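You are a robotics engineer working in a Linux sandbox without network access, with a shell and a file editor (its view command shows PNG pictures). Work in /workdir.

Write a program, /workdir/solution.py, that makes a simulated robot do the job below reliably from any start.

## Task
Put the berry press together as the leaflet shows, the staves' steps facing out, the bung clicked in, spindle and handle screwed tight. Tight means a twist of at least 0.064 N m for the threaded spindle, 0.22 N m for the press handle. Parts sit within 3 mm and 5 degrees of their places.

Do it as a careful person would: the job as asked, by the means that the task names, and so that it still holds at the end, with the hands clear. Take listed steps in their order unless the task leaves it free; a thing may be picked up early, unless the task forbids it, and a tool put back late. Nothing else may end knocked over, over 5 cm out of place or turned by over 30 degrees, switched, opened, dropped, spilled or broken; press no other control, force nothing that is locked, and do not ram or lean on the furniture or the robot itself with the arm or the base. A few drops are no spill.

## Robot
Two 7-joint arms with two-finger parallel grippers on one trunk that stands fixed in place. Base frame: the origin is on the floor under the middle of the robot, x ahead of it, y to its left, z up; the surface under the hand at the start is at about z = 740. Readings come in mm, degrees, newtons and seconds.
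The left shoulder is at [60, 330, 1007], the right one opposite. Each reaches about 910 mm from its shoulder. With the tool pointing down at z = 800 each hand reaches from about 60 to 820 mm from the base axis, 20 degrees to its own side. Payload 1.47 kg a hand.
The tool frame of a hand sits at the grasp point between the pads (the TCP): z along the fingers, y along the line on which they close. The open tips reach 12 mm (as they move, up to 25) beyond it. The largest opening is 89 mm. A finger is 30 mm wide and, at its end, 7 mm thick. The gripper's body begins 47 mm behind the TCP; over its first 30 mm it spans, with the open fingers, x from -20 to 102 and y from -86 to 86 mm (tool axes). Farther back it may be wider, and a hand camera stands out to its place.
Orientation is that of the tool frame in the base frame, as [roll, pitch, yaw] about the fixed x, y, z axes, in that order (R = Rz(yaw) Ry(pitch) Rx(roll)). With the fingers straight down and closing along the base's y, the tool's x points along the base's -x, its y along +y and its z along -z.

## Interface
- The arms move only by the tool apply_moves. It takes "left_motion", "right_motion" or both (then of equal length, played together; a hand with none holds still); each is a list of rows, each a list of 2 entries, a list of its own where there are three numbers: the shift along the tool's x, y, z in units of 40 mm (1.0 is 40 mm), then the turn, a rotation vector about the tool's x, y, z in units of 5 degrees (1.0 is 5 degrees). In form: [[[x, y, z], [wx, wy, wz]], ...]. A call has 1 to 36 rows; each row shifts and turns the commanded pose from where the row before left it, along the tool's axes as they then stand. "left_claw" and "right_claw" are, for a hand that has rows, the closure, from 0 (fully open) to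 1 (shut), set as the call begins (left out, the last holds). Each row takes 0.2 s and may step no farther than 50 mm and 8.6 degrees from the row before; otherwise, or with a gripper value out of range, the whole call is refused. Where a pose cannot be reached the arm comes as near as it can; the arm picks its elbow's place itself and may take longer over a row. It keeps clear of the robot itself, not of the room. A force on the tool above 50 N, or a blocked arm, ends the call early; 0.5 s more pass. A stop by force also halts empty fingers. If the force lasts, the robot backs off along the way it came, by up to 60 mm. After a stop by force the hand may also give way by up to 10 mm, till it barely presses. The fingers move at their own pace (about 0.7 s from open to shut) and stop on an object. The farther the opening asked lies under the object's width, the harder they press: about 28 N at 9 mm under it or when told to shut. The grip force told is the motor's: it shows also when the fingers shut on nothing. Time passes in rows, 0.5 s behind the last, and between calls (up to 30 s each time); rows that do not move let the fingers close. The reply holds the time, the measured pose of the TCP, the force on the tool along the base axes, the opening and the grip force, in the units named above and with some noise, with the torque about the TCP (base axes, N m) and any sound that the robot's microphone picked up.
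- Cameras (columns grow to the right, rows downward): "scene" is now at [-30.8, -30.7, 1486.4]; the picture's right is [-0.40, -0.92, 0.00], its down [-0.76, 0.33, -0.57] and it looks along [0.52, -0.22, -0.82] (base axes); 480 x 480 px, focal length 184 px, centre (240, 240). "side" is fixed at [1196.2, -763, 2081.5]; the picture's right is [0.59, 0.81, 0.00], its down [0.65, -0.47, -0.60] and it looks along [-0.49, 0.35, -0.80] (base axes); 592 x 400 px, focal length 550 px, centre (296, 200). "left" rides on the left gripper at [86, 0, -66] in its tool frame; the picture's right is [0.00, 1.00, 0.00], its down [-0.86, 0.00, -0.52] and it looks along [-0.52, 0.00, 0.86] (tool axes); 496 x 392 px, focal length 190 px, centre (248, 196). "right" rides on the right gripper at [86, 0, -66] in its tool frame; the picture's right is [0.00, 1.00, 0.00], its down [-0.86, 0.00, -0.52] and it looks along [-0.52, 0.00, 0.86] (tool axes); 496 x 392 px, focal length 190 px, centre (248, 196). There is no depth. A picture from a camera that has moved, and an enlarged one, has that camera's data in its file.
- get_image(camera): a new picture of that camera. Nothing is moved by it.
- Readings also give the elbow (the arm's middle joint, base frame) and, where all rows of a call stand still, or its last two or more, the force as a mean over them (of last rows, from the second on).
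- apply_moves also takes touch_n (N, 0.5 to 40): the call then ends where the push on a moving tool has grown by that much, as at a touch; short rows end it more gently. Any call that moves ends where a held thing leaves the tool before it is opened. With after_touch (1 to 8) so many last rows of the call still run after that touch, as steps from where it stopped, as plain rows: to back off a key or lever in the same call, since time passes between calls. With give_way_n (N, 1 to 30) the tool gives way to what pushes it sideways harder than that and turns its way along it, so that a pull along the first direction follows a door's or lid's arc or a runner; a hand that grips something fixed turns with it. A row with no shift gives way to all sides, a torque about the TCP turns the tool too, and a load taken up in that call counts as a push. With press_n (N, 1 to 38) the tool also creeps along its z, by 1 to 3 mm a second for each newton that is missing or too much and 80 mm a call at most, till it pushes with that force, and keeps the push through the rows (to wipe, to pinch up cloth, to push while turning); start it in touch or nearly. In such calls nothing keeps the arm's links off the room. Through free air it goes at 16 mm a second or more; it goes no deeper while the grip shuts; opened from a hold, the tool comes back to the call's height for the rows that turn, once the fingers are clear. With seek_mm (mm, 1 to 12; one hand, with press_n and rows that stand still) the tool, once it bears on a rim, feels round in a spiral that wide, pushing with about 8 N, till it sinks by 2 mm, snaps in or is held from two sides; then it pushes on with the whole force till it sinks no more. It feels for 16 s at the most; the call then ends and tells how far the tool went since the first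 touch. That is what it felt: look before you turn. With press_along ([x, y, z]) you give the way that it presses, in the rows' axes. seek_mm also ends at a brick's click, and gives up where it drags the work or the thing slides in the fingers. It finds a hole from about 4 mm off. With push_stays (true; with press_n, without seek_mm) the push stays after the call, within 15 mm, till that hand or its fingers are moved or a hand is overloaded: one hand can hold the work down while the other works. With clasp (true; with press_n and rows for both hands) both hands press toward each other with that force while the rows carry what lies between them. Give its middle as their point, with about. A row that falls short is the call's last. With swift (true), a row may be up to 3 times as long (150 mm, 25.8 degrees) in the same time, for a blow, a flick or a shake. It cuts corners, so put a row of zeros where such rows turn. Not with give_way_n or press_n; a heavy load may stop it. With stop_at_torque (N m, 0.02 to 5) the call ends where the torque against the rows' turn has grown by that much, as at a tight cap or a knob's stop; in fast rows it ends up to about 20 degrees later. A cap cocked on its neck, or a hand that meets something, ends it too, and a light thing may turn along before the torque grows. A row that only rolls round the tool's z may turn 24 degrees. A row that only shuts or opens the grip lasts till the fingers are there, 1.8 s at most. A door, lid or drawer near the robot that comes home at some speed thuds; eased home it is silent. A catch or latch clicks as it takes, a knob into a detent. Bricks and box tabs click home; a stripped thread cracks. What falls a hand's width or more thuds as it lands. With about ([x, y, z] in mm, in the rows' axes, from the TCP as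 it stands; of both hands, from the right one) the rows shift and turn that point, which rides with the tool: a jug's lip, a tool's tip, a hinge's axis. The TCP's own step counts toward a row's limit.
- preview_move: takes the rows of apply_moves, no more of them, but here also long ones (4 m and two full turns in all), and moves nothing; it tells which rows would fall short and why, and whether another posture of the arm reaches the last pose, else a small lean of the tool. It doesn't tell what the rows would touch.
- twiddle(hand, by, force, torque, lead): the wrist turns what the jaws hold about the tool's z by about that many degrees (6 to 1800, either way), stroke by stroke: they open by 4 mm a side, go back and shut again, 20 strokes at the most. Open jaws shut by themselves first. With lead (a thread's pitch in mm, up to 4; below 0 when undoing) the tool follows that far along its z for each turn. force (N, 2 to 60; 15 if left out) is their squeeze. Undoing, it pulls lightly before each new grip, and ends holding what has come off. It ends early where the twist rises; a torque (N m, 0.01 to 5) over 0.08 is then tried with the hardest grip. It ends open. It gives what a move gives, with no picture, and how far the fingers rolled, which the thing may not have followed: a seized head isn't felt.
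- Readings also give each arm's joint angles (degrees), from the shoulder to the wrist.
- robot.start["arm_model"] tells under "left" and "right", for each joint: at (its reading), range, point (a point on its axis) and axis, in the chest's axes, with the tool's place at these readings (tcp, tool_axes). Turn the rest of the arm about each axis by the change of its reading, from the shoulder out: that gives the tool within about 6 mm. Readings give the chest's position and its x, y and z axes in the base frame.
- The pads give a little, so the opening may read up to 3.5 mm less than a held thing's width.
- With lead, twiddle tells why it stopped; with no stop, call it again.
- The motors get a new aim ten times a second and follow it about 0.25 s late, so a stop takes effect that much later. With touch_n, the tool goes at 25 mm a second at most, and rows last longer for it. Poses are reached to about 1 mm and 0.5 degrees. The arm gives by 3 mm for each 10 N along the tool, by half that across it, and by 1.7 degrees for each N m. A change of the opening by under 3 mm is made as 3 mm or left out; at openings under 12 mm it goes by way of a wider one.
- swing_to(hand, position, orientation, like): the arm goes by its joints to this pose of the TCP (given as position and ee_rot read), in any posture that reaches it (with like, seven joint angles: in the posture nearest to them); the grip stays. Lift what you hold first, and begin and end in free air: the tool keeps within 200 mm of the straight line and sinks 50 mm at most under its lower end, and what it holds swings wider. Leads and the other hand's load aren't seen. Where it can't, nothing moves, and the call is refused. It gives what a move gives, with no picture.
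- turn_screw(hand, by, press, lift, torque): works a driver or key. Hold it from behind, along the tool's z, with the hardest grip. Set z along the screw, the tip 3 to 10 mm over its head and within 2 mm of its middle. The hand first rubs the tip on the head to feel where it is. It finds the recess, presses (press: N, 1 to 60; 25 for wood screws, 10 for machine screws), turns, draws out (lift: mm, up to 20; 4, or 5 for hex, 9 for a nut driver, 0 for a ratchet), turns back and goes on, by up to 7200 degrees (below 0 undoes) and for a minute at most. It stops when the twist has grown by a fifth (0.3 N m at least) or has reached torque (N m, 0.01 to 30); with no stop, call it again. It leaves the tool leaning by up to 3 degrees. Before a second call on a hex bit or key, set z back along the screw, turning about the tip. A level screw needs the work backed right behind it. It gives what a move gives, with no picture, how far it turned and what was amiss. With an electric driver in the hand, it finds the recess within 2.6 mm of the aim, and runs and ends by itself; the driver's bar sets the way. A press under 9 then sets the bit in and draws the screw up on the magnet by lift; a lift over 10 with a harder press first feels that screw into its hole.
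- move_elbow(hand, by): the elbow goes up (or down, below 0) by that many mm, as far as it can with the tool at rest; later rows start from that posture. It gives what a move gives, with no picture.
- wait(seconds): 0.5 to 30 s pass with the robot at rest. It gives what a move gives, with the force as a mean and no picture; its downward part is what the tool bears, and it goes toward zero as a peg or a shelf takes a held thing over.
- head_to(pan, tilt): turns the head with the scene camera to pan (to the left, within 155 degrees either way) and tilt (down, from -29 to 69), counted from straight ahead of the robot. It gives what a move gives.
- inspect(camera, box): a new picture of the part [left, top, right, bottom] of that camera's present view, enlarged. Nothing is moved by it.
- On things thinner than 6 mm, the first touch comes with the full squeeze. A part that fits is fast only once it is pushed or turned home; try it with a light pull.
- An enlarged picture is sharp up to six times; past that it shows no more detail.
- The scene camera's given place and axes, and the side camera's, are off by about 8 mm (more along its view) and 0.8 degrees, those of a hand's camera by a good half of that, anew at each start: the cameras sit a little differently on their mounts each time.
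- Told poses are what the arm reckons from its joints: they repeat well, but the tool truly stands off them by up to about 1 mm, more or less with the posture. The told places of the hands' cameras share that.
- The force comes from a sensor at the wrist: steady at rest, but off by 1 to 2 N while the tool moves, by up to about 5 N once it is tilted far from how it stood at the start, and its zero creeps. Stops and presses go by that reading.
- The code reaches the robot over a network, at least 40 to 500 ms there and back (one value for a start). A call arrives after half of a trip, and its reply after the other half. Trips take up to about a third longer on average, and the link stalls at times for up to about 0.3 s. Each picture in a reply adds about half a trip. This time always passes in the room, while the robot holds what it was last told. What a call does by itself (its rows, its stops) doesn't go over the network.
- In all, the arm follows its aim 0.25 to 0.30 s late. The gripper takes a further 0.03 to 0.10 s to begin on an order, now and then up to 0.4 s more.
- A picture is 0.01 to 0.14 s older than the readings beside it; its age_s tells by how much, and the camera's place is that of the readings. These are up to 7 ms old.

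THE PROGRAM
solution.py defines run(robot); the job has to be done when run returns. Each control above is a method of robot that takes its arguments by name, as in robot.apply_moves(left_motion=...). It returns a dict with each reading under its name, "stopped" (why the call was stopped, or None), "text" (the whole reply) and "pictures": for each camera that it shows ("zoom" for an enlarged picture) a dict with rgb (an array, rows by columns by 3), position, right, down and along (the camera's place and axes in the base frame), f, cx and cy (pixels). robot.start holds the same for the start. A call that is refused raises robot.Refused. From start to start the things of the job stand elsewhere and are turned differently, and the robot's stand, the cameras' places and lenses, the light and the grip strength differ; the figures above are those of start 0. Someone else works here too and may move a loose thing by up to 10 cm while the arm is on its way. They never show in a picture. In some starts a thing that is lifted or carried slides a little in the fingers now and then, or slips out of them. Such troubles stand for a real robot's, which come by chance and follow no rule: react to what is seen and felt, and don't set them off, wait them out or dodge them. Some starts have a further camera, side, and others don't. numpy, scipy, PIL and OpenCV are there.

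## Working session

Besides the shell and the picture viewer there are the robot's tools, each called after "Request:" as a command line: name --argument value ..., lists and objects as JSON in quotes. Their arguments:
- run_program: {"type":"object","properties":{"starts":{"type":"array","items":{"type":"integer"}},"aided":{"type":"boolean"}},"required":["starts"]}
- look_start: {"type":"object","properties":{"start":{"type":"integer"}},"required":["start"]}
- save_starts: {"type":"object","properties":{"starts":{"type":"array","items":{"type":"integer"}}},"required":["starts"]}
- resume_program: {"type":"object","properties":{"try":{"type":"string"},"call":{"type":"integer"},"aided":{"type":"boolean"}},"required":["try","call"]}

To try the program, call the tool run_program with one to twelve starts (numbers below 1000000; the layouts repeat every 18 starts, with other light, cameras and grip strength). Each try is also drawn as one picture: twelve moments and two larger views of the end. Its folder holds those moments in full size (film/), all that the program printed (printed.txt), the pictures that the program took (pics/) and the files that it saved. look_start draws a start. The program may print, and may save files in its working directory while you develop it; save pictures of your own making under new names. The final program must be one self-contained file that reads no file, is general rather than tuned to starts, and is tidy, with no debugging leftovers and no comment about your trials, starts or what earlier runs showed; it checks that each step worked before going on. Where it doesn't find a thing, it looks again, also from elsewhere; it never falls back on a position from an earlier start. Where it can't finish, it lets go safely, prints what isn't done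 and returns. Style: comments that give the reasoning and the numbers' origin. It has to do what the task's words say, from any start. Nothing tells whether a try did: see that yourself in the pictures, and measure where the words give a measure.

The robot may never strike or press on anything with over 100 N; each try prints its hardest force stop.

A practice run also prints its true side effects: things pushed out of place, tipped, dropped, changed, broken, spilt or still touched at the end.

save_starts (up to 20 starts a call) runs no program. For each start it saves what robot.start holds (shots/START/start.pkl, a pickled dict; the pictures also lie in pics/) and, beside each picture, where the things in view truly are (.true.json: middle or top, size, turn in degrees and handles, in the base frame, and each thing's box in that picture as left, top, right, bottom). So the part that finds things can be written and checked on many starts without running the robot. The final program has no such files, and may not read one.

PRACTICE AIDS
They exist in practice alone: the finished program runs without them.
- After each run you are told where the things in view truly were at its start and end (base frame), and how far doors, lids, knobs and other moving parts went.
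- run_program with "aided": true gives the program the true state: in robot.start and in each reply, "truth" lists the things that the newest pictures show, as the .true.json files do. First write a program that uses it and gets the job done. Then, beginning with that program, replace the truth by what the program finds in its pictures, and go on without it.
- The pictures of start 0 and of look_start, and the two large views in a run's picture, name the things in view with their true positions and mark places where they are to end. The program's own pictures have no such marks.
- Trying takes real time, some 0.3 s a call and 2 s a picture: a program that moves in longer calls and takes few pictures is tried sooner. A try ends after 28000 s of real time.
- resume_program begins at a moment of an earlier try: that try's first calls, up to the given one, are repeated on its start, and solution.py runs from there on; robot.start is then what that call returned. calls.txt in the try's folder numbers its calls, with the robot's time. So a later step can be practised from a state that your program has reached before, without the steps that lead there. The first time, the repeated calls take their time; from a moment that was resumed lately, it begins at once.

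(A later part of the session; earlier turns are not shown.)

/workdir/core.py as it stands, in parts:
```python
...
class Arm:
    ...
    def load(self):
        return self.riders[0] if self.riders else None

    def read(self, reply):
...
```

View /tmp/m.png

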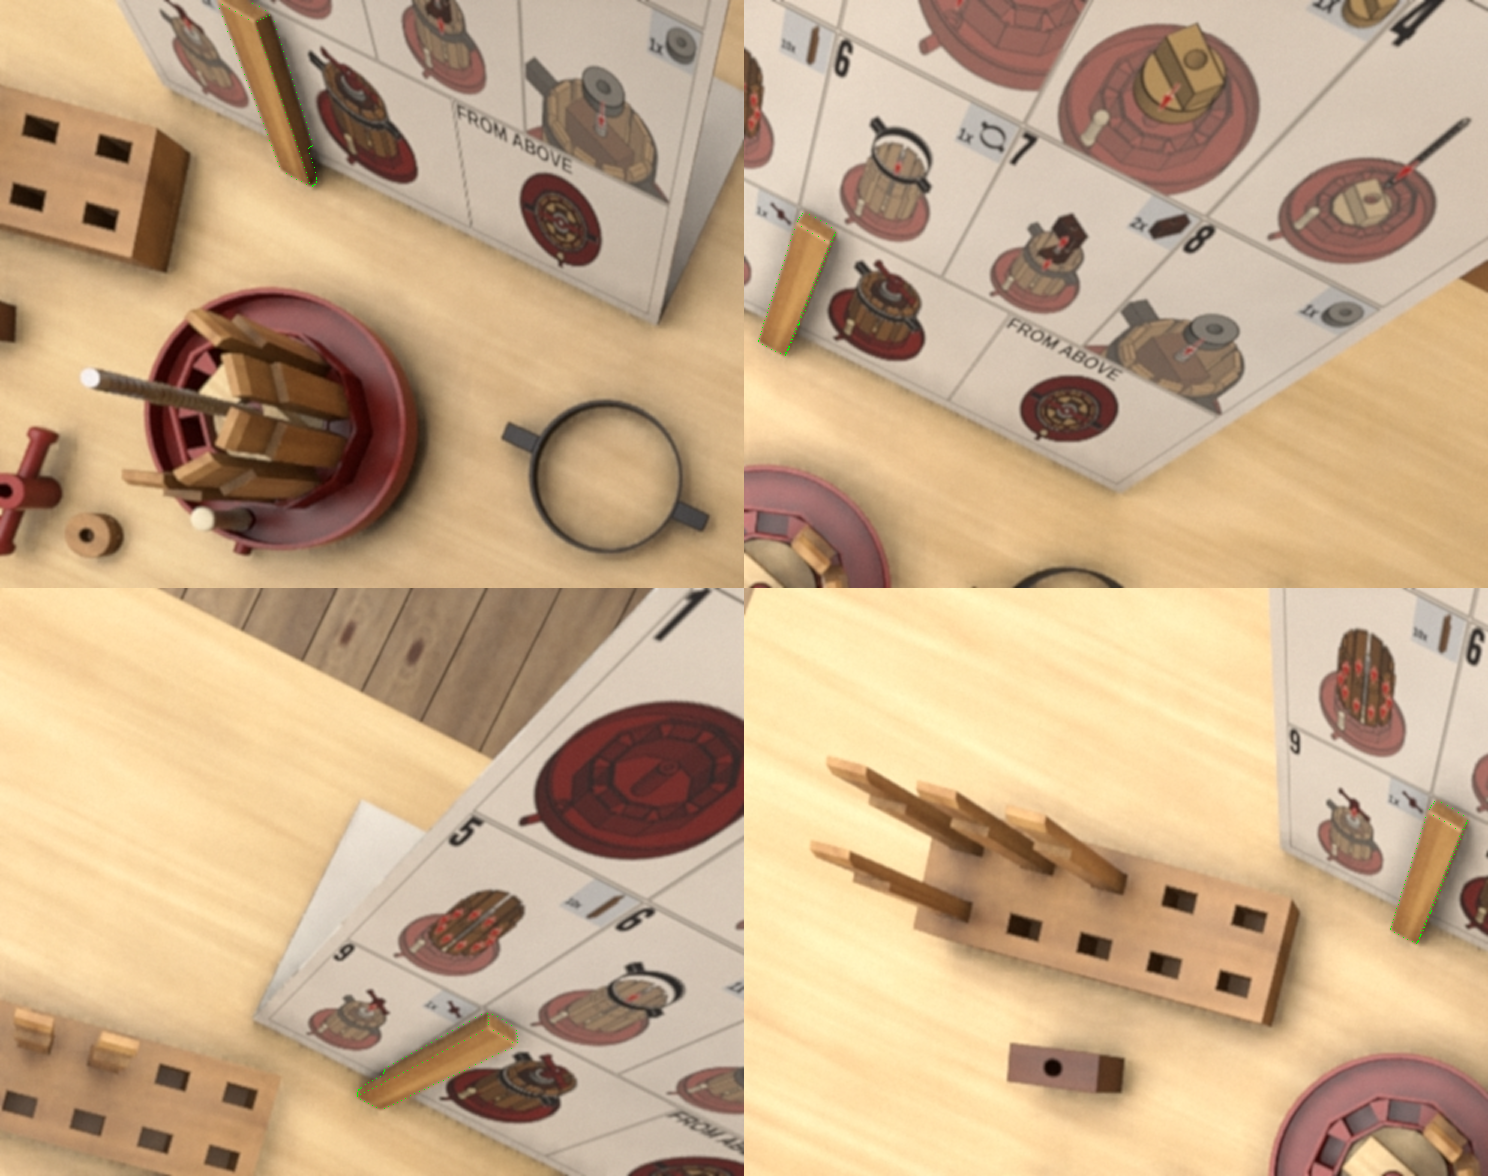

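```bash
cd /workdir/dev && python3 - <<'EOF'
import pickle,re
end={216:150,217:-134,218:-8,219:-69,220:113,221:84,222:-58,224:-30,227:45}
for n,e in end.items():
    R=pickle.load(open('/workdir/runs/026_start%d/shots.pkl'%n,'rb'))['raw']
    t=R[-1]['truth'];log=open('/workdir/runs/026_start%d/log.txt'%n).read()
    print(n,[(x['centre'],x['yaw']) for x in t if 'washer' in x['name'] or 'block' in x['name']],'end washer',e,re.findall(r'twiddle.*',log)[-1][8:90],re.findall(r'top .*',log)[-1])
EOF
cd ..; grep -c "no preview" runs/026_*/log.txt | cut -c15- | tr '\n' ' '; grep -h "\] short" runs/026_*/log.txt | cut -c1-60; grep -h -B1 "no preview" runs/026_*/log.txt | grep -v "^--" | sed 's/  */ /g' | cut -c1-150 | head -30; grep -h "\] touch" runs/026_*/log.txt | sed 's/  */ /g' | head -20
```

```text
216 [([456.0, -251.0, 811.0], 1.0), ([456.0, -251.0, 845.0], 90.0), ([455.0, -249.0, 867.0], 150.0)] end washer 150 [ 454.5 -250.6  921.2] ['fingers rolled: 154.0', 'strokes: 3', 'stopped: the twist top -0.5 [-0.7 -0.3  0.3]
217 [([454.0, -250.0, 845.0], 90.0), ([455.0, -251.0, 811.0], -179.0), ([455.0, -249.0, 867.0], -134.0)] end washer -134 [ 455.8 -250.6  920.4] ['fingers rolled: 203.0', 'strokes: 4', 'stopped: the twist top 0.0 [-0.5 -0.8  0.6]
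218 [([556.0, -250.0, 811.0], -1.0), ([555.0, -251.0, 845.0], -90.0), ([556.0, -251.0, 867.0], -7.0)] end washer -8 [ 554.8 -250.4  920.6] ['fingers rolled: 200.0', 'strokes: 4', 'stopped: the twist top -0.1 [-0.9  0.8  0.2]
219 [([506.0, -250.0, 811.0], 1.0), ([505.0, -251.0, 845.0], 90.0), ([504.0, -251.0, 867.0], -69.0)] end washer -69 [ 505.4 -250.2  920.6] ['fingers rolled: 201.0', 'strokes: 4', 'stopped: the twist top -0.1 [ 0.7 -0.2  1.4]
220 [([506.0, -149.0, 811.0], 179.0), ([506.0, -149.0, 845.0], -90.0), ([505.0, -149.0, 867.0], 113.0)] end washer 113 [ 505.  -149.7  920.7] ['fingers rolled: 205.0', 'strokes: 4', 'stopped: the twist top -0.3 [ 0.8 -0.1  0.1]
221 [([505.0, -300.0, 845.0], -90.0), ([504.0, -299.0, 811.0], 0.0), ([505.0, -301.0, 867.0], 84.0)] end washer 84 [ 505.4 -299.9  921.4] ['fingers rolled: 217.0', 'strokes: 4', 'stopped: the twist top -0.9 [-0.4 -0.1  1.1]
222 [([606.0, -151.0, 811.0], 180.0), ([605.0, -151.0, 845.0], 90.0), ([605.0, -149.0, 867.0], -58.0)] end washer -58 [ 604.7 -149.9  920.6] ['fingers rolled: 250.0', 'strokes: 4', 'stopped: the twist top -0.7 [-1.7  0.1  1. ]
224 [([505.0, -199.0, 811.0], 179.0), ([506.0, -201.0, 845.0], 90.0), ([504.0, -200.0, 867.0], -30.0)] end washer -30 [ 505.5 -199.9  920.2] ['fingers rolled: 217.0', 'strokes: 4', 'stopped: the twist top 0.6 [-1.6  1.1 -0.2]
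227 [([456.0, -199.0, 811.0], -1.0), ([455.0, -201.0, 845.0], 90.0), ([455.0, -201.0, 867.0], 59.0)] end washer 45 [ 455.8 -200.   920.2] ['fingers rolled: 216.0', 'strokes: 4', 'stopped: the twist top -0.1 [ 0.1 -0.1  1.4]
216/log.txt:1 217/log.txt:0 218/log.txt:0 219/log.txt:1 220/log.txt:1 221/log.txt:0 222/log.txt:1 223/log.txt:0 224/log.txt:0 225/log.txt:1 226/log.txt:1 227/log.txt:0     [94] short 5.02 0.29 [11.6, 21.1, 4.9, 85.9, -1.9, 73.2,
    [112] short 4.14 0.51 [-29.2, -31.3, -5.4, 125.8, -3.1, 
    [155] short 61.79 21.5 [-164.6, -99.9, 21.6, 114.7, 58.0
    [-1] short 29.55 16.4 [-170.3, -100.0, 21.7, 114.4, 58.4
    [71] short 5.63 0.54 [1.6, 35.5, 53.6, 77.5, -28.0, 80.3
    [107] short 4.08 0.58 [-10.7, -34.6, -19.3, 127.0, -10.5
    [177] short 128.0 39.5 [-154.8, -99.4, 23.0, 111.2, 65.8
    [17] short 84.77 0.41 [-140.2, -115.7, -56.3, 114.2, 156
    [17] short 543.31 75.54 [-141.8, -105.5, -46.4, 120.6, 1
 [28] deliver [ 304.49 -214.98 784.76] 11.44 [ 21.55 -24.82 0. ] 111.84
 [28] no preview left [-66.4, -21.3, 141.5, 140.6, 11.3, -29.9, 10.8]
 [23] mount 0.77 [ 504.93 -250.49 740. ] [-2.7 -5.7 -2.11] [-0.45 -0.23 -0. ]
 [23] no preview left [-126.5, -43.7, 148.9, 73.0, 69.1, 76.5, -105.5]
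 [155] twiddle [ 504.9 -150.2 931.3] ['fingers rolled: 720.0', 'strokes: 5']
 [155] no preview right [-81.9, -17.2, 98.0, 115.9, 19.4, 63.1, 172.6]
 [177] twiddle [ 604.7 -149.5 931.6] ['fingers rolled: 720.0', 'strokes: 5']
 [177] no preview right [-134.4, -23.7, 147.0, 93.2, 13.4, 66.8, 174.4]
Setback in fitting the bung: the fingers did not get the bung.
 [42] no preview left [13.1, 5.6, 25.2, 105.8, -2.9, 69.0, 2.2]
 [17] pick bung [334.09 97.99 748.55] right grip 5 cost 2.4 10.57 [350.57 90.57 783.52] yaw [-18.96 -51.63 -0. ] 99.63
 [17] no preview right [-38.4, -9.5, 86.1, 105.7, -13.7, 56.7, 54.8]
 [106] touch [-0.32 -0.94 20.89] [-0.4 -0.4 0.3]
 [106] touch [-0.42 -0.94 20.99] [-0.3 -1.1 0.1]
 [222] touch [ 0.52 -0.63 52.53] [ 0.3 -0.3 -0.2]
 [222] touch [-0.08 -0.33 2.93] [-0.2 0. 1.1]
```

```bash
cd /workdir && wc -l src/*.py && cat build.sh && cat src/a_geometry.py src/b_parts.py
```

```text
   186 src/a_geometry.py
   295 src/b_parts.py
   243 src/c_arm.py
   522 src/d_vision.py
   206 src/e_plan.py
   761 src/f_job.py
  2213 total
#!/bin/bash
cd /workdir; cat src/*.py > core.py; cat core.py "$@" > solution.py; python3 -c "import ast;ast.parse(open('solution.py').read())"
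"""Put the berry press together.

Every part has a small CAD-like model. The hand cameras find the parts by matching the
models' edges, a planner picks grips that are within reach and clear of the neighbours, and
each part is set in by touch. The right hand assembles. The left hand only passes on what
the right cannot reach, by way of a free spot on the table.

Lengths are in mm, angles in degrees, forces in N. A pose is a 4 x 4 matrix.
"""
import copy
import re
from collections import namedtuple

import cv2
import numpy as np
from numpy.lib.stride_tricks import sliding_window_view
from scipy.spatial import ConvexHull, cKDTree
from scipy.spatial.transform import Rotation

TABLE = 740.0                       # height of the table top, from the task


class Setback(Exception):
    """A step did not work; looking again and retrying may cure it."""


class Awkward(Setback):
    """The hand cannot do it from this stance; it takes a new plan, but no new look."""


class Impasse(Exception):
    """The job cannot go on."""


# ------------------------------------------------------------------------------ geometry

def shift(x=0.0, y=0.0, z=0.0):
    pose = np.eye(4)
    pose[:3, 3] = x, y, z
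    return pose


def turn(x=0.0, y=0.0, z=0.0):
    """The pose turned by the rotation vector (x, y, z)."""
    pose = np.eye(4)
    pose[:3, :3] = Rotation.from_rotvec([x, y, z], degrees=True).as_matrix()
    return pose


def inverse(pose):
    return np.linalg.inv(pose)


def carry(pose, points):
    """Points given in the frame `pose`, expressed in its parent frame."""
    return np.asarray(points, float) @ pose[:3, :3].T + pose[:3, 3]


def rotation_vector(pose):
    return Rotation.from_matrix(pose[:3, :3]).as_rotvec(degrees=True)


def gap(a, b):
    """Distance and angle between two poses."""
    step = inverse(a) @ b
    return np.linalg.norm(step[:3, 3]), np.linalg.norm(rotation_vector(step))


def raised(pose, height):
    return shift(z=height) @ pose


def box_corners(low, high):
    return np.array([(x, y, z) for x in (low[0], high[0]) for y in (low[1], high[1])
                     for z in (low[2], high[2])], float)


STILL = np.eye(4)
DOWN = turn(y=180)                  # fingers down, camera on the robot's side


def tool_pose(position, yaw, tilt=0.0):
    """Fingers down, turned by `yaw`; a positive `tilt` lifts the camera's side."""
    return shift(*position) @ turn(z=yaw) @ DOWN @ turn(y=tilt)


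class Shape:
    """A model: sharp edges and cylinders to be seen, convex solids to hide and to touch."""

    def __init__(self, spacing=3.0):
        self.spacing = spacing
        self.points, self.tangents = np.zeros((0, 3)), np.zeros((0, 3))
        self.cylinders = []         # their outline depends on where the eye is
        self.solids = []            # (corners, planes) of what blocks the view
        self.skin = np.zeros((0, 3))

    def _edge(self, points, tangents, at):
        self.points = np.vstack([self.points, carry(at, points)])
        self.tangents = np.vstack([self.tangents, tangents @ at[:3, :3].T])

    def line(self, start, end, at=STILL):
        start, span = np.array(start, float), np.subtract(end, start)
        length = np.linalg.norm(span)
        count = max(5, int(length / self.spacing))      # so that short edges have a say too
        along = np.arange(1, count + 1)[:, None] / (count + 1)
        self._edge(start + along * span, np.tile(span / length, (count, 1)), at)

    def ring(self, radius, z, at=STILL):
        angles = np.linspace(0, 2 * np.pi, int(np.clip(2.5 * radius, 20, 72)), endpoint=False)
        c, s = np.cos(angles), np.sin(angles)
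        self._edge(np.c_[radius * c, radius * s, z + 0 * c], np.c_[-s, c, 0 * c], at)

    def solid(self, corners, at=STILL, hides=True):
        corners = carry(at, corners)
        hull = ConvexHull(corners)
        if hides:
            self.solids.append((corners, np.unique(hull.equations.round(3), axis=0)))
        # Points on its faces, so close that no part of the gripper slips between them.
        points, pitch = [corners], max(4.0, 0.8 * self.spacing)
        for a, b, c in corners[hull.simplices]:
            count = int(max(np.linalg.norm(v) for v in (b - a, c - a, c - b)) / pitch) + 1
            i, j = np.nonzero(np.add.outer(np.arange(count + 1), np.arange(count + 1)) <= count)
            points.append(a + np.outer(i / count, b - a) + np.outer(j / count, c - a))
        points = np.vstack([self.skin] + points)
        self.skin = points[np.unique(np.round(points / pitch), axis=0, return_index=True)[1]]

    def box(self, low, high, at=STILL):
        corners = box_corners(low, high)
        self.solid(corners, at)
        for i in range(8):
            for bit in (1, 2, 4):
                if not i & bit:
                    self.line(corners[i], corners[i | bit], at)

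    def disc(self, radius, bottom, top, at=STILL, hides=True):
        """A round solid with no edges of its own."""
        angles = np.linspace(0, 2 * np.pi, 24, endpoint=False)
        self.solid([(radius * np.cos(a), radius * np.sin(a), z)
                    for a in angles for z in (bottom, top)], at, hides)

    def wall(self, inner, outer, bottom, top, hides=True):
        """A ring-shaped solid, made of 24 straight pieces."""
        half = inner * np.tan(np.pi / 24)
        for k in range(24):
            self.solid(box_corners((inner, -half, bottom), (outer, half, top)),
                       turn(z=15 * k), hides)

    def cylinder(self, radius, bottom, top, at=STILL, rims=True):
        self.disc(radius, bottom, top, at)
        self.cylinders.append((*carry(at, [(0, 0, bottom), (0, 0, top)]), radius))
        if rims:
            self.ring(radius, bottom, at)
            self.ring(radius, top, at)

    def edges(self, eye):
        """Edge points and their directions, with the cylinders' outlines as seen from `eye`."""
        points, tangents = [self.points], [self.tangents]
        for start, end, radius in self.cylinders:
            length = np.linalg.norm(end - start)
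            axis = (end - start) / length
            toward = eye - start - axis * ((eye - start) @ axis)
            distance = np.linalg.norm(toward)
            if distance < 1.5 * radius:
                continue
            toward, cosine = toward / distance, radius / distance
            aside = np.cross(axis, toward) * np.sqrt(1 - cosine ** 2)
            count = max(2, int(length / self.spacing))
            spine = start + np.arange(1, count + 1)[:, None] / (count + 1) * (end - start)
            for sign in (1, -1):
                points.append(spine + radius * (cosine * toward + sign * aside))
                tangents.append(np.tile(axis, (count, 1)))
        return np.vstack(points), np.vstack(tangents)

    def hides(self, points, eye):
        """For each point, whether one of the solids stands between it and the eye."""
        hidden = np.zeros(len(points), bool)
        for _, planes in self.solids:
            # The solid is shrunk by 0.3 mm, so that it does not hide its own edges.
            room = -planes[:, 3] - 0.3 - points @ planes[:, :3].T
            rate = (eye - points) @ planes[:, :3].T
            crossing = room / np.where(abs(rate) < 1e-9, 1e-9, rate)
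            enters = np.where(rate < 0, crossing, 0).max(1)
            leaves = np.where(rate >= 0, crossing, 1).min(1)
            hidden |= np.maximum(enters, 0) < np.minimum(leaves, 1)
        return hidden


# --------------------------------------------------------------------------------- parts
# Sizes were measured on the parts. Each model's origin is the middle of its underside when
# it stands as in the press.

ALONG_X = turn(y=90)                # lays a cylinder's axis along x


def base_shape():
    """The spout points along x."""
    shape = Shape(spacing=6)
    for k in range(10):
        pocket = turn(z=18 + 36 * k)
        for side in (-12.3, 12.3):
            shape.line((48, side, 40), (62, side, 40), pocket)
        for radius, half, z in ((65.3, 20, 42), (63, 12, 42), (46, 12, 41.3), (42.8, 12, 41.3)):
            shape.line((radius, -half, z), (radius, half, z), pocket)
        shape.solid(box_corners((42.8, -14, 20), (65.3, 14, 40)), pocket)
    shape.cylinder(9, 20, 50, rims=False)
    shape.ring(9, 50)
    shape.ring(4, 50)
    shape.ring(98.65, 30.1)
    shape.ring(94.5, 30.7)
    shape.ring(9.3, 24, shift(83))
    shape.ring(6.2, 24, shift(83))
    shape.cylinder(5.7, 98, 113, shift(z=9) @ ALONG_X, rims=False)
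    shape.ring(5.7, 113, shift(z=9) @ ALONG_X)
    shape.disc(98.6, 0, 20)
    shape.wall(94.5, 98.6, 20, 30.7, hides=False)
    shape.wall(63, 68, 38, 42, hides=False)
    return shape


def round_shape(radius, height, hole=None):
    shape = Shape()
    shape.cylinder(radius, 0, height)
    if hole:
        shape.ring(hole, height)
        shape.ring(hole, 0)
    return shape


def bung_shape():
    """A spool with a short peg under it."""
    shape = Shape(spacing=1.5)
    shape.cylinder(5.75, 0, 4.6, rims=False)
    shape.cylinder(8.55, 4.6, 8.5, rims=False)
    shape.cylinder(7.05, 12, 29, rims=False)
    shape.cylinder(8.55, 32.5, 36, rims=False)
    shape.disc(7, 8, 33)
    for radius, z in ((5.75, 0), (8.55, 4.6), (8.2, 36.4)):
        shape.ring(radius, z)
    return shape


def plate_shape():
    shape = round_shape(40.6, 15.5)
    shape.box((-35, -15.35, 15.5), (35, 15.35, 34))
    shape.ring(10.5, 34)
    return shape


def spindle_shape():
    shape = Shape()
    shape.cylinder(5.9, 8, 110, rims=False)
    shape.disc(4, 0, 113)
    shape.ring(4.8, 113)
    return shape


def stave_shape():
    """The step is on the +x side."""
    shape = Shape(spacing=4)
    outline = [(-7.4, 0), (7.4, 0), (7.4, 79.5), (1.45, 79.5), (1.45, 100.7), (-2, 104.6),
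               (-7.4, 104.6)]
    for (x0, z0), (x1, z1) in zip(outline, outline[1:] + outline[:1]):
        shape.line((x0, -11.9, z0), (x0, 11.9, z0))
        for y in (-11.9, 11.9):
            shape.line((x0, y, z0), (x1, y, z1))
    shape.solid(box_corners((-7.4, -11.9, 0), (7.4, 11.9, 79.5)))
    shape.solid([(x, y, z) for x, z in outline[3:] + [(-7.4, 78), (1.45, 78)]
                 for y in (-11.9, 11.9)])
    return shape


def hoop_shape():
    shape = Shape()
    for radius in (58, 60.7):
        shape.ring(radius, 0)
        shape.ring(radius, 16.9)
    shape.wall(58.1, 60.5, 0, 16.9)
    for side in (0, 180):
        shape.box((60.7, -7.5, 1.6), (88.3, 7.5, 15.5), turn(z=side))
    return shape


def block_shape():
    shape = Shape()
    shape.box((-33.8, -14.85, 0), (33.8, 14.85, 33.8))
    shape.ring(7.3, 33.8)
    shape.ring(7.3, 0)
    return shape


def handle_shape():
    """A threaded hub with two arms along x."""
    shape = round_shape(13.7, 26, 6.2)
    for side in (0, 180):
        arm = turn(z=side) @ shift(z=15.8) @ ALONG_X
        shape.cylinder(5.3, 14, 41, arm, rims=False)
        shape.cylinder(7.75, 45.5, 52, arm, rims=False)
        shape.disc(5.3, 41, 54.5, arm)
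        shape.line((54.5, -4, 15.8), (54.5, 4, 15.8), turn(z=side))
    return shape


def rack_shape():
    shape = Shape(spacing=6)
    shape.box((-48, -135, 0), (48, 135, 27.8))
    return shape


def leaflet_shape():
    """A board that leans back along x from its lower edge, on a foot plate. It is taken a
    little larger than it is (424 mm wide), since it is located less well than the parts."""
    shape = Shape(spacing=10)
    shape.solid([(x + depth, y, z) for x, z in ((0, 0), (149, 272)) for depth in (-4, 4)
                 for y in (-220, 220)])
    shape.solid(box_corners((0, -212, 0), (190, 212, 2)))
    return shape


def tip_length(opening):
    """How far the fingertips reach beyond the TCP: the jaws swing on links."""
    return np.interp(opening, (0, 18, 31, 45, 62, 88.8), (24.7, 25.3, 25, 23.6, 21, 12.5))


PAD = 16.0                          # half the width of a finger
PAD_MIDDLE = 17.0                   # beyond the TCP: about where a part is pinched


class Grip:
    """A way to hold a part: `tool` is the tool's pose in the part's frame."""

    def __init__(self, point, across, width, play, tilt=0.0, corner=0.0, cost=0.0):
        """The fingertips' edge, at `corner` from its middle, lies on `point`. With `across`
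        0 the jaws close along the part's y. `play` is the room on each side when letting go."""
        self.tool = tool_pose(point, across, tilt) @ shift(-corner, 0, -tip_length(width))
        self.width, self.cost = width, cost
        self.wide = min(width + 18, 88)
        self.loose = min(width + 2 * play, 88)


def grips_from_above(point, across, width, play, cost=0.0):
    """The straight grip, and leaning ones for a part that is hard to get at."""
    grips = [Grip(point, across, width, play, cost=cost)]
    for tilt in (15, -15, 30, -30):
        # The lower corner of the pad goes no deeper than the straight grip's edge.
        corner = carry(shift(*point) @ turn(z=across), (np.sign(tilt) * 9, 0, 0))
        grips.append(Grip(corner, across, width, play, tilt, -np.sign(tilt) * PAD,
                          cost + abs(tilt) / 5))
    return grips


def standing_up(point, across, width, below):
    """The grip that stands up a part lying on its side facing `across`, `below` mm under
    `point`. It leans by 55 degrees, as far as the wrist clears the table; after a quarter turn
    the part is upright and the tool leans 35 degrees the other way."""
    corner = carry(shift(*point) @ turn(z=across), (min(below - 1.5, 12), 0, 0))
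    return [Grip(corner, across, width, 8, -35, -PAD, cost=2)]


def turned(frame, grips):
    """The grips, which were given in `frame`, in the part's own frame."""
    for grip in grips:
        grip.tool = frame @ grip.tool
    return grips


def grips_when_lying(point, across, width, below):
    """Grips from above on such a part, to move it to where there is room to stand it up."""
    return turned(shift(*point) @ turn(z=across) @ turn(y=-90), [
        grip for side in (0, 180) for grip in
        grips_from_above((0, 0, -min(below - 1.5, 12)), side, width, 6, cost=2)])


class Kind:
    """What is known of one sort of thing."""

    def __init__(self, name, shape, colour, grips=(), fold=1, lying=(), lookalikes=(180,)):
        """`colour` is its brightness and its blue over red, as logarithms against the table
        around it. It looks the same `fold` times in a turn about z, and nearly so after the
        turns in `lookalikes`. `lying` lists the rotations, besides upright, in which it can
        rest."""
        self.name, self.shape, self.grips, self.fold = name, shape, list(grips), fold
        self.colour, self.lookalikes = np.array(colour), lookalikes
        self.symmetries = [turn(z=360 * k / fold) for k in range(fold)]
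        self.rests = [STILL]
        for rotation in lying:
            skin = carry(rotation, shape.skin)
            x, y, _ = (skin.min(0) + skin.max(0)) / 2
            self.rests.append(shift(-x, -y, -skin[:, 2].min()) @ rotation)
        self.middle = (shape.skin.min(0) + shape.skin.max(0)) / 2
        self.radius = np.linalg.norm(shape.skin - self.middle, axis=1).max()


ROUND = 24                          # a round part is tried in steps of 15 degrees
ON_SIDE, OVER = [turn(y=90)], turn(y=180)

BASE = Kind('base', base_shape(), (-0.65, -0.1), lookalikes=range(36, 360, 36))
RACK = Kind('rack', rack_shape(), (-0.45, -0.17))
LEAFLET = Kind('leaflet', leaflet_shape(), (0, 0.35))
HOLDER = Kind('spindle holder', round_shape(26.2, 30.7, 6.5), (-0.33, -0.16), fold=ROUND)
STAND = Kind('bung stand', round_shape(18, 10.7, 6.4), (-0.4, -0.17), fold=ROUND)
BUNG = Kind('bung', bung_shape(), (0, 0.12), fold=ROUND, lying=ON_SIDE + [OVER],
            grips=grips_from_above((0, 0, 26), 0, 17, 6)
            + standing_up((0, 0, 32), 0, 17, 8.5) + grips_when_lying((0, 0, 18), 0, 17, 8.5)
            + turned(OVER, standing_up((0, 0, -8), 0, 17, 8.5)))
PLATE = Kind('plate', plate_shape(), (-0.1, -0.02), fold=2,
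             grips=grips_from_above((0, 0, 19), 0, 31, 5))
SPINDLE = Kind('spindle', spindle_shape(), (-0.4, 0.3), fold=ROUND, lying=ON_SIDE,
               grips=grips_from_above((0, 0, 88), 0, 11.5, 5)
               + standing_up((0, 0, 95), 0, 11.5, 5.9)
               + grips_when_lying((0, 0, 60), 0, 11.5, 5.9))
STAVE = Kind('stave', stave_shape(), (-0.35, -0.17),
             lying=[turn(y=90), turn(y=-90), turn(x=90), turn(x=-90)],
             grips=[grip for side in (0, 180) for grip in
                    grips_from_above((-3, 0, 88), side + 90, 9, 4.5)
                    + [Grip((-3, y, 88), side + 90, 9, 4.5, cost=0.5) for y in (-3, 3)]
                    + standing_up((-3, 0, 94), side + 90, 9, 11.9)
                    + standing_up((0, 0, 90), side, 23.8, 7.4)
                    + grips_when_lying((0, 0, 50), side + 90, 14.8, 11.9)
                    + grips_when_lying((0, 0, 50), side, 23.8, 7.4)])
# The hoop goes on by a lug. Its wall serves to bring it nearer when no lug is in reach.
HOOP = Kind('hoop', hoop_shape(), (-1.15, 0.07), fold=2,
            grips=grips_from_above((78, 0, 2), 0, 15.5, 6)
            + grips_from_above((78, 0, 2), 180, 15.5, 6, cost=1)
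            + [Grip(carry(turn(z=angle), (58.3, 0, 2)), angle + side, 4.5, 8, cost=3)
               for angle in (45, 67, 90, 113, 135) for side in (90, 270)])
# The spindle's tip meets the palm unless the lower block is held by its top 6.5 mm.
BLOCK = Kind('block', block_shape(), (-0.7, -0.19), fold=2,
             lying=[turn(x=90), turn(y=90)],
             grips=grips_from_above((0, 0, 15), 0, 30, 4)
             + grips_from_above((0, 0, 27.3), 0, 30, 4, cost=2)
             + grips_from_above((0, 0, 15), 90, 67.6, 5, cost=6)
             + [grip for side in (0, 180) for grip in
                standing_up((0, 0, 24), side + 90, 67.6, 14.85)
                + standing_up((0, 0, 24), side, 30, 33.8)
                + grips_when_lying((0, 0, 17), side + 90, 67.6, 14.85)
                + grips_when_lying((0, 0, 17), side, 30, 33.8)])
WASHER = Kind('washer', round_shape(20.6, 11.2, 6.7), (-0.27, 0.23), fold=ROUND,
              grips=grips_from_above((0, 0, 2), 0, 41, 5))
HANDLE = Kind('handle', handle_shape(), (-0.66, -0.38), fold=2,
              grips=grips_from_above((0, 0, 6), 0, 28, 5))

RACK_SLOTS = [shift(x, 54 * k, 6) for x in (25, -25) for k in range(-2, 3)]
HOLDER_SLOT = shift(z=4.8)


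class Thing:
    """One thing on the table, in a hand or in the press."""

    def __init__(self, kind, pose=STILL, host=None):
        """With a `host` (the rack, the holder, a hand or the base) it moves along with that."""
        self.kind, self.host, self.riders = kind, None, []
        self.local = pose
        self.put(pose, host)
        self.haunts = []            # (host, pose in it): where to look first if it goes missing
        self.decoys = []            # where it seemed to be from afar, but was not
        self.lost_at = None         # where it went missing, until a hand has it again
        self.snags = 0              # how often no way was found to take it

    @property
    def pose(self):
        return self.host.pose @ self.local if self.host else self.local

    @pose.setter
    def pose(self, pose):
        self.local = inverse(self.host.pose) @ pose if self.host else pose

    def put(self, pose, host=None):
        if self.host:
            self.host.riders.remove(self)
        self.host = host
        if host:
            host.riders.append(self)
        self.pose = pose

    @property
    def middle(self):
        return carry(self.pose, self.kind.middle)

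    def skin(self):
        return carry(self.pose, self.kind.shape.skin)
```

```bash
cd /workdir && cat src/c_arm.py
```

```text
# ----------------------------------------------------------------------------------- arm

FULL_OPENING = 88.8
# The hand camera in the tool frame, from the task: columns right, down, along, position.
CAMERA = np.array([[0, -0.8556, -0.5176, 86], [1, 0, 0, 0], [0, -0.5176, 0.8556, -66],
                   [0, 0, 0, 1]])
# From the arm model: the two long links, and the wrist's centre behind and beside the TCP.
UPPER_ARM, FOREARM, WRIST_BEHIND, WRIST_ASIDE = 297.7, 351.2, 247.0, 76.0
LONGEST_STRETCH = UPPER_ARM + FOREARM - 9       # the elbow is kept a little bent
HIGH = TABLE + 345                  # the hands clear the leaflet, the tallest thing, by 50 mm
PARKED_JOINTS = [-30, -32, -5, 126, -3, 85, -84]        # either arm, with the elbow up


def gripper_boxes(opening):
    """The hand as boxes (low corner, high corner) in the tool frame, for y >= 0 only: it is
    symmetric. The first five are one finger with its links, then comes the palm."""
    half, tip = opening / 2, tip_length(opening)
    return np.array([
        [(-PAD, half, tip - 8), (PAD, half + 7, tip)],
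        [(-PAD, half, tip - 40), (PAD, half + 12, tip - 8)],
        [(-PAD, half, tip - 47), (PAD, half + 17, tip - 34)],
        [(-19, half, tip - 56), (19, min(half + 34, 80), tip - 47)],
        [(-20, min(half, 20), -75), (20, min(half + 50, 86), tip - 56)],
        [(-22, -50, -70), (30, 50, -46.5)],
        [(-42, -64, -165), (42, 64, -66)],              # body
        [(62, -27, -125), (120, 27, -50)],              # camera
        [(-62, -30, -126), (-33, 30, -73)],             # connector
        [(-62, -62, -300), (62, 62, -150)],             # flange
    ], float)


class Arm:
    """One arm, with its latest readings and its camera."""

    def __init__(self, robot, side):
        self.robot, self.side = robot, side
        self.sign = 1 if side == 'left' else -1
        self.shoulder = np.array([60, 330 * self.sign, 1007.0])
        self.parking = tool_pose((310, 520 * self.sign, HIGH), 180 - 50 * self.sign)
        self.mount = STILL          # the camera's true pose in the frame of its told one
        self.calibrated = False
        self.table_colour = None
        self.riders, self.grip = [], None       # the part that it holds, and how
        self.grasp = 0.0            # the opening with which it took that part
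        self.failures = []          # poses that it turned out not to reach
        self.sounds = []
        self.read(robot.start)

    @property
    def pose(self):
        return self.tool

    @property
    def load(self):
        return self.riders[0] if self.riders else None

    def read(self, reply):
        self.reply = reply
        for line in reply.get('text', '').splitlines():
            if line.startswith('heard'):
                self.sounds += re.findall(r'\w+', line)[1:]
        self.tool = shift(*reply[self.side + '_position'])
        self.tool[:3, :3] = Rotation.from_euler('xyz', reply[self.side + '_ee_rot'],
                                                degrees=True).as_matrix()
        self.force = np.array(reply[self.side + '_force'])
        self.opening = reply[self.side + '_gripper_width']
        return reply

    # --- reach

    def azimuth(self, pose):
        x, y = pose[:2, 3] - self.shoulder[:2]
        return np.degrees(np.arctan2(y, x))

    def wrist(self, pose):
        """From the shoulder to the wrist's centre, with the elbow up."""
        axis = pose[:3, 2]
        behind = pose[:3, 3] - WRIST_BEHIND * axis - self.shoulder
        aside = behind - axis * (behind @ axis)
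        return behind - WRIST_ASIDE * aside / max(np.linalg.norm(aside), 1e-6)

    def split(self, pose):
        """The pose's lean (a rotation vector) and its yaw counted from the arm's direction."""
        pivot = np.cross((0, 0, -1), pose[:3, 2])
        size = np.linalg.norm(pivot)
        lean = pivot / max(size, 1e-9) * np.degrees(np.arctan2(size, -pose[2, 2]))
        upright = turn(*-lean) @ pose
        yaw = np.degrees(np.arctan2(-upright[0, 1], upright[1, 1]))
        return lean, (yaw - self.azimuth(pose)) % 360

    def strain(self, pose):
        """0 for an easy pose, growing toward the arm's limits, infinite beyond them."""
        stretch = np.linalg.norm(self.wrist(pose))
        # The last joint's stops lie at yaws of 5 and 355 when the elbow is up.
        winding = abs(self.split(pose)[1] - 180)
        if not 135 < stretch < LONGEST_STRETCH or winding > 160:
            return np.inf
        return (max(0, stretch - 610) / 10 + max(0, 220 - stretch) / 20
                + max(0, winding - 110) / 15)

    def failed_at(self, pose):
        return any(distance < 30 and angle < 20
                   for distance, angle in (gap(pose, failure) for failure in self.failures))

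    # --- moving

    def path(self, start, end, step=45.0, from_here=False):
        """Poses on the straight way, turning so that the last joint never meets its stop."""
        (lean0, yaw0), (lean1, yaw1) = self.split(start), self.split(end)
        if from_here:
            joint = self.reply[self.side + '_joint angles'][6]
            yaw0 += 360 * round((180 + self.sign * joint - yaw0) / 360)
        if gap(start, end)[1] < 15 and abs(yaw1 - yaw0) > 300:
            yaw1 += 360 * round((yaw0 - yaw1) / 360)
        yaw0, yaw1 = yaw0 + self.azimuth(start), yaw1 + self.azimuth(end)
        way = end[:3, 3] - start[:3, 3]
        angle = abs(yaw1 - yaw0) + np.linalg.norm(lean1 - lean0)
        count = int(max(np.linalg.norm(way) / step, angle / 8)) + 1
        return [shift(*start[:3, 3] + s * way) @ turn(*lean0 + s * (lean1 - lean0))
                @ turn(z=yaw0 + s * (yaw1 - yaw0)) @ DOWN
                for s in np.arange(1, count + 1) / count]

    def rows(self, poses):
        """The rows that lead through the poses, in units of 40 mm and 5 degrees."""
        steps = [inverse(a) @ b for a, b in zip([self.tool] + poses, poses)]
        return [[(s[:3, 3] / 40).tolist(), (rotation_vector(s) / 5).tolist()] for s in steps]

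    def play(self, rows, opening=None, **options):
        """Run the rows. Returns why they were stopped, or None."""
        if opening is not None:
            options[self.side + '_claw'] = float(np.clip(1 - opening / FULL_OPENING, 0, 1))
        for first in range(0, len(rows), 36):
            options[self.side + '_motion'] = rows[first:first + 36]
            if self.read(self.robot.apply_moves(**options))['stopped']:
                break
        return self.reply['stopped']

    def track(self, stops, step):
        poses = self.path(self.tool, stops[0], step, from_here=True)
        for start, end in zip(stops, stops[1:]):
            poses += self.path(start, end, step)
        return poses

    def move(self, *stops, step=45.0, **options):
        return self.play(self.rows(self.track(stops, step)), **options)

    def reaches(self, *stops):
        """Whether the arm can follow that way from its present posture."""
        poses = self.track(stops, 45)
        poses = poses[::-(len(poses) // 36 + 1)][::-1]      # a preview has 36 rows at most
        try:
            reply = self.robot.preview_move(**{self.side + '_motion': self.rows(poses)})
        except self.robot.Refused:  # too long to be previewed
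            return False
        return 'fall short' not in reply['text']

    def feel(self, pose, force, step=2.0):
        """Go toward `pose` until the push has grown by `force`. Rows of 2 mm make 10 mm/s,
        at which the late stop adds little. Returns how far above `pose` the tool ends."""
        self.move(pose, step=step, touch_n=force)
        return self.tool[2, 3] - pose[2, 3]

    def settle(self, pose, tolerance=0.5):
        """Go there and take out the error that the joints' friction leaves."""
        for _ in range(5):
            distance, angle = gap(self.tool, pose)
            if distance < tolerance and angle < 0.4:
                break
            self.move(pose)

    def jaws(self, opening):
        self.play([[[0, 0, 0], [0, 0, 0]]], opening)

    def lift_elbow(self):
        """The elbow sags sideways over many moves, which would eat up the joints' ranges."""
        wrist = self.wrist(self.tool)
        length = np.linalg.norm(wrist)
        along = (UPPER_ARM ** 2 - FOREARM ** 2 + length ** 2) / (2 * length)
        rise = wrist[2] / length
        highest = (self.shoulder[2] + along * rise
                   + np.sqrt(max(0, (UPPER_ARM ** 2 - along ** 2) * (1 - rise ** 2))))
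        sag = highest - self.reply[self.side + '_elbow'][2]
        if sag > 45:
            try:
                self.read(self.robot.move_elbow(hand=self.side, by=float(min(sag, 150))))
            except self.robot.Refused:
                pass

    def unwind(self):
        """In the parking place, take the posture with the most freedom. Straight moves can
        leave the shoulder half a turn from that, with two of its joints near their stops."""
        joints = self.reply[self.side + '_joint angles']
        if abs(np.subtract(joints, PARKED_JOINTS)).max() > 25:
            orientation = Rotation.from_matrix(self.parking[:3, :3]).as_euler('xyz', degrees=True)
            try:
                self.read(self.robot.swing_to(
                    hand=self.side, position=self.parking[:3, 3].tolist(),
                    orientation=orientation.tolist(), like=PARKED_JOINTS))
            except self.robot.Refused as why:
                trace('swing refused', joints, why)  # DEV
                self.lift_elbow()

    # --- looking

    def camera(self):
        return self.tool @ CAMERA @ self.mount

    def aim(self, point, distance, yaw, tilt):
        """The tool's pose from which the camera looks straight at `point`."""
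        camera = tool_pose((0, 0, 0), yaw, tilt) @ CAMERA
        return tool_pose(point - distance * camera[:3, 2] - camera[:3, 3], yaw, tilt)

    def picture(self, box=None):
        if box is None:
            data = self.robot.get_image(camera=self.side)['pictures'][self.side]
        else:
            data = self.robot.inspect(camera=self.side, box=box)['pictures']['zoom']
        return Picture(self, data)

    def close_up(self, things, border=15.0):
        """A picture enlarged on the things, with a border of so many mm."""
        whole = self.robot.start['pictures'][self.side]
        size = np.array(whole['rgb'].shape[1::-1])
        points = carry(inverse(self.camera()), np.vstack([thing.skin() for thing in things]))
        scale = whole['f'] / points[:, 2:].clip(30)
        low = ((points[:, :2] - border) * scale).min(0) + (whole['cx'], whole['cy'])
        high = ((points[:, :2] + border) * scale).max(0) + (whole['cx'], whole['cy'])
        low, high = low.clip(0, size), high.clip(0, size)
        half = size / 2 * np.clip(((high - low) / size).max(), 1 / 6, 1)   # sharp up to six times
        middle = np.clip((low + high) / 2, half, size - half)
        return self.picture([round(value) for value in (*middle - half, *middle + half)])

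    def quarters(self):
        """The whole view in four enlarged pictures that overlap a little."""
        height, width = self.robot.start['pictures'][self.side]['rgb'].shape[:2]
        w, h = round(0.54 * width), round(0.54 * height)
        pictures = [self.picture([u, v, u + w, v + h])
                    for u in (0, width - w) for v in (0, height - h)]
        for picture in pictures:
            picture.mask = picture.without(self.riders)
        return pictures
```

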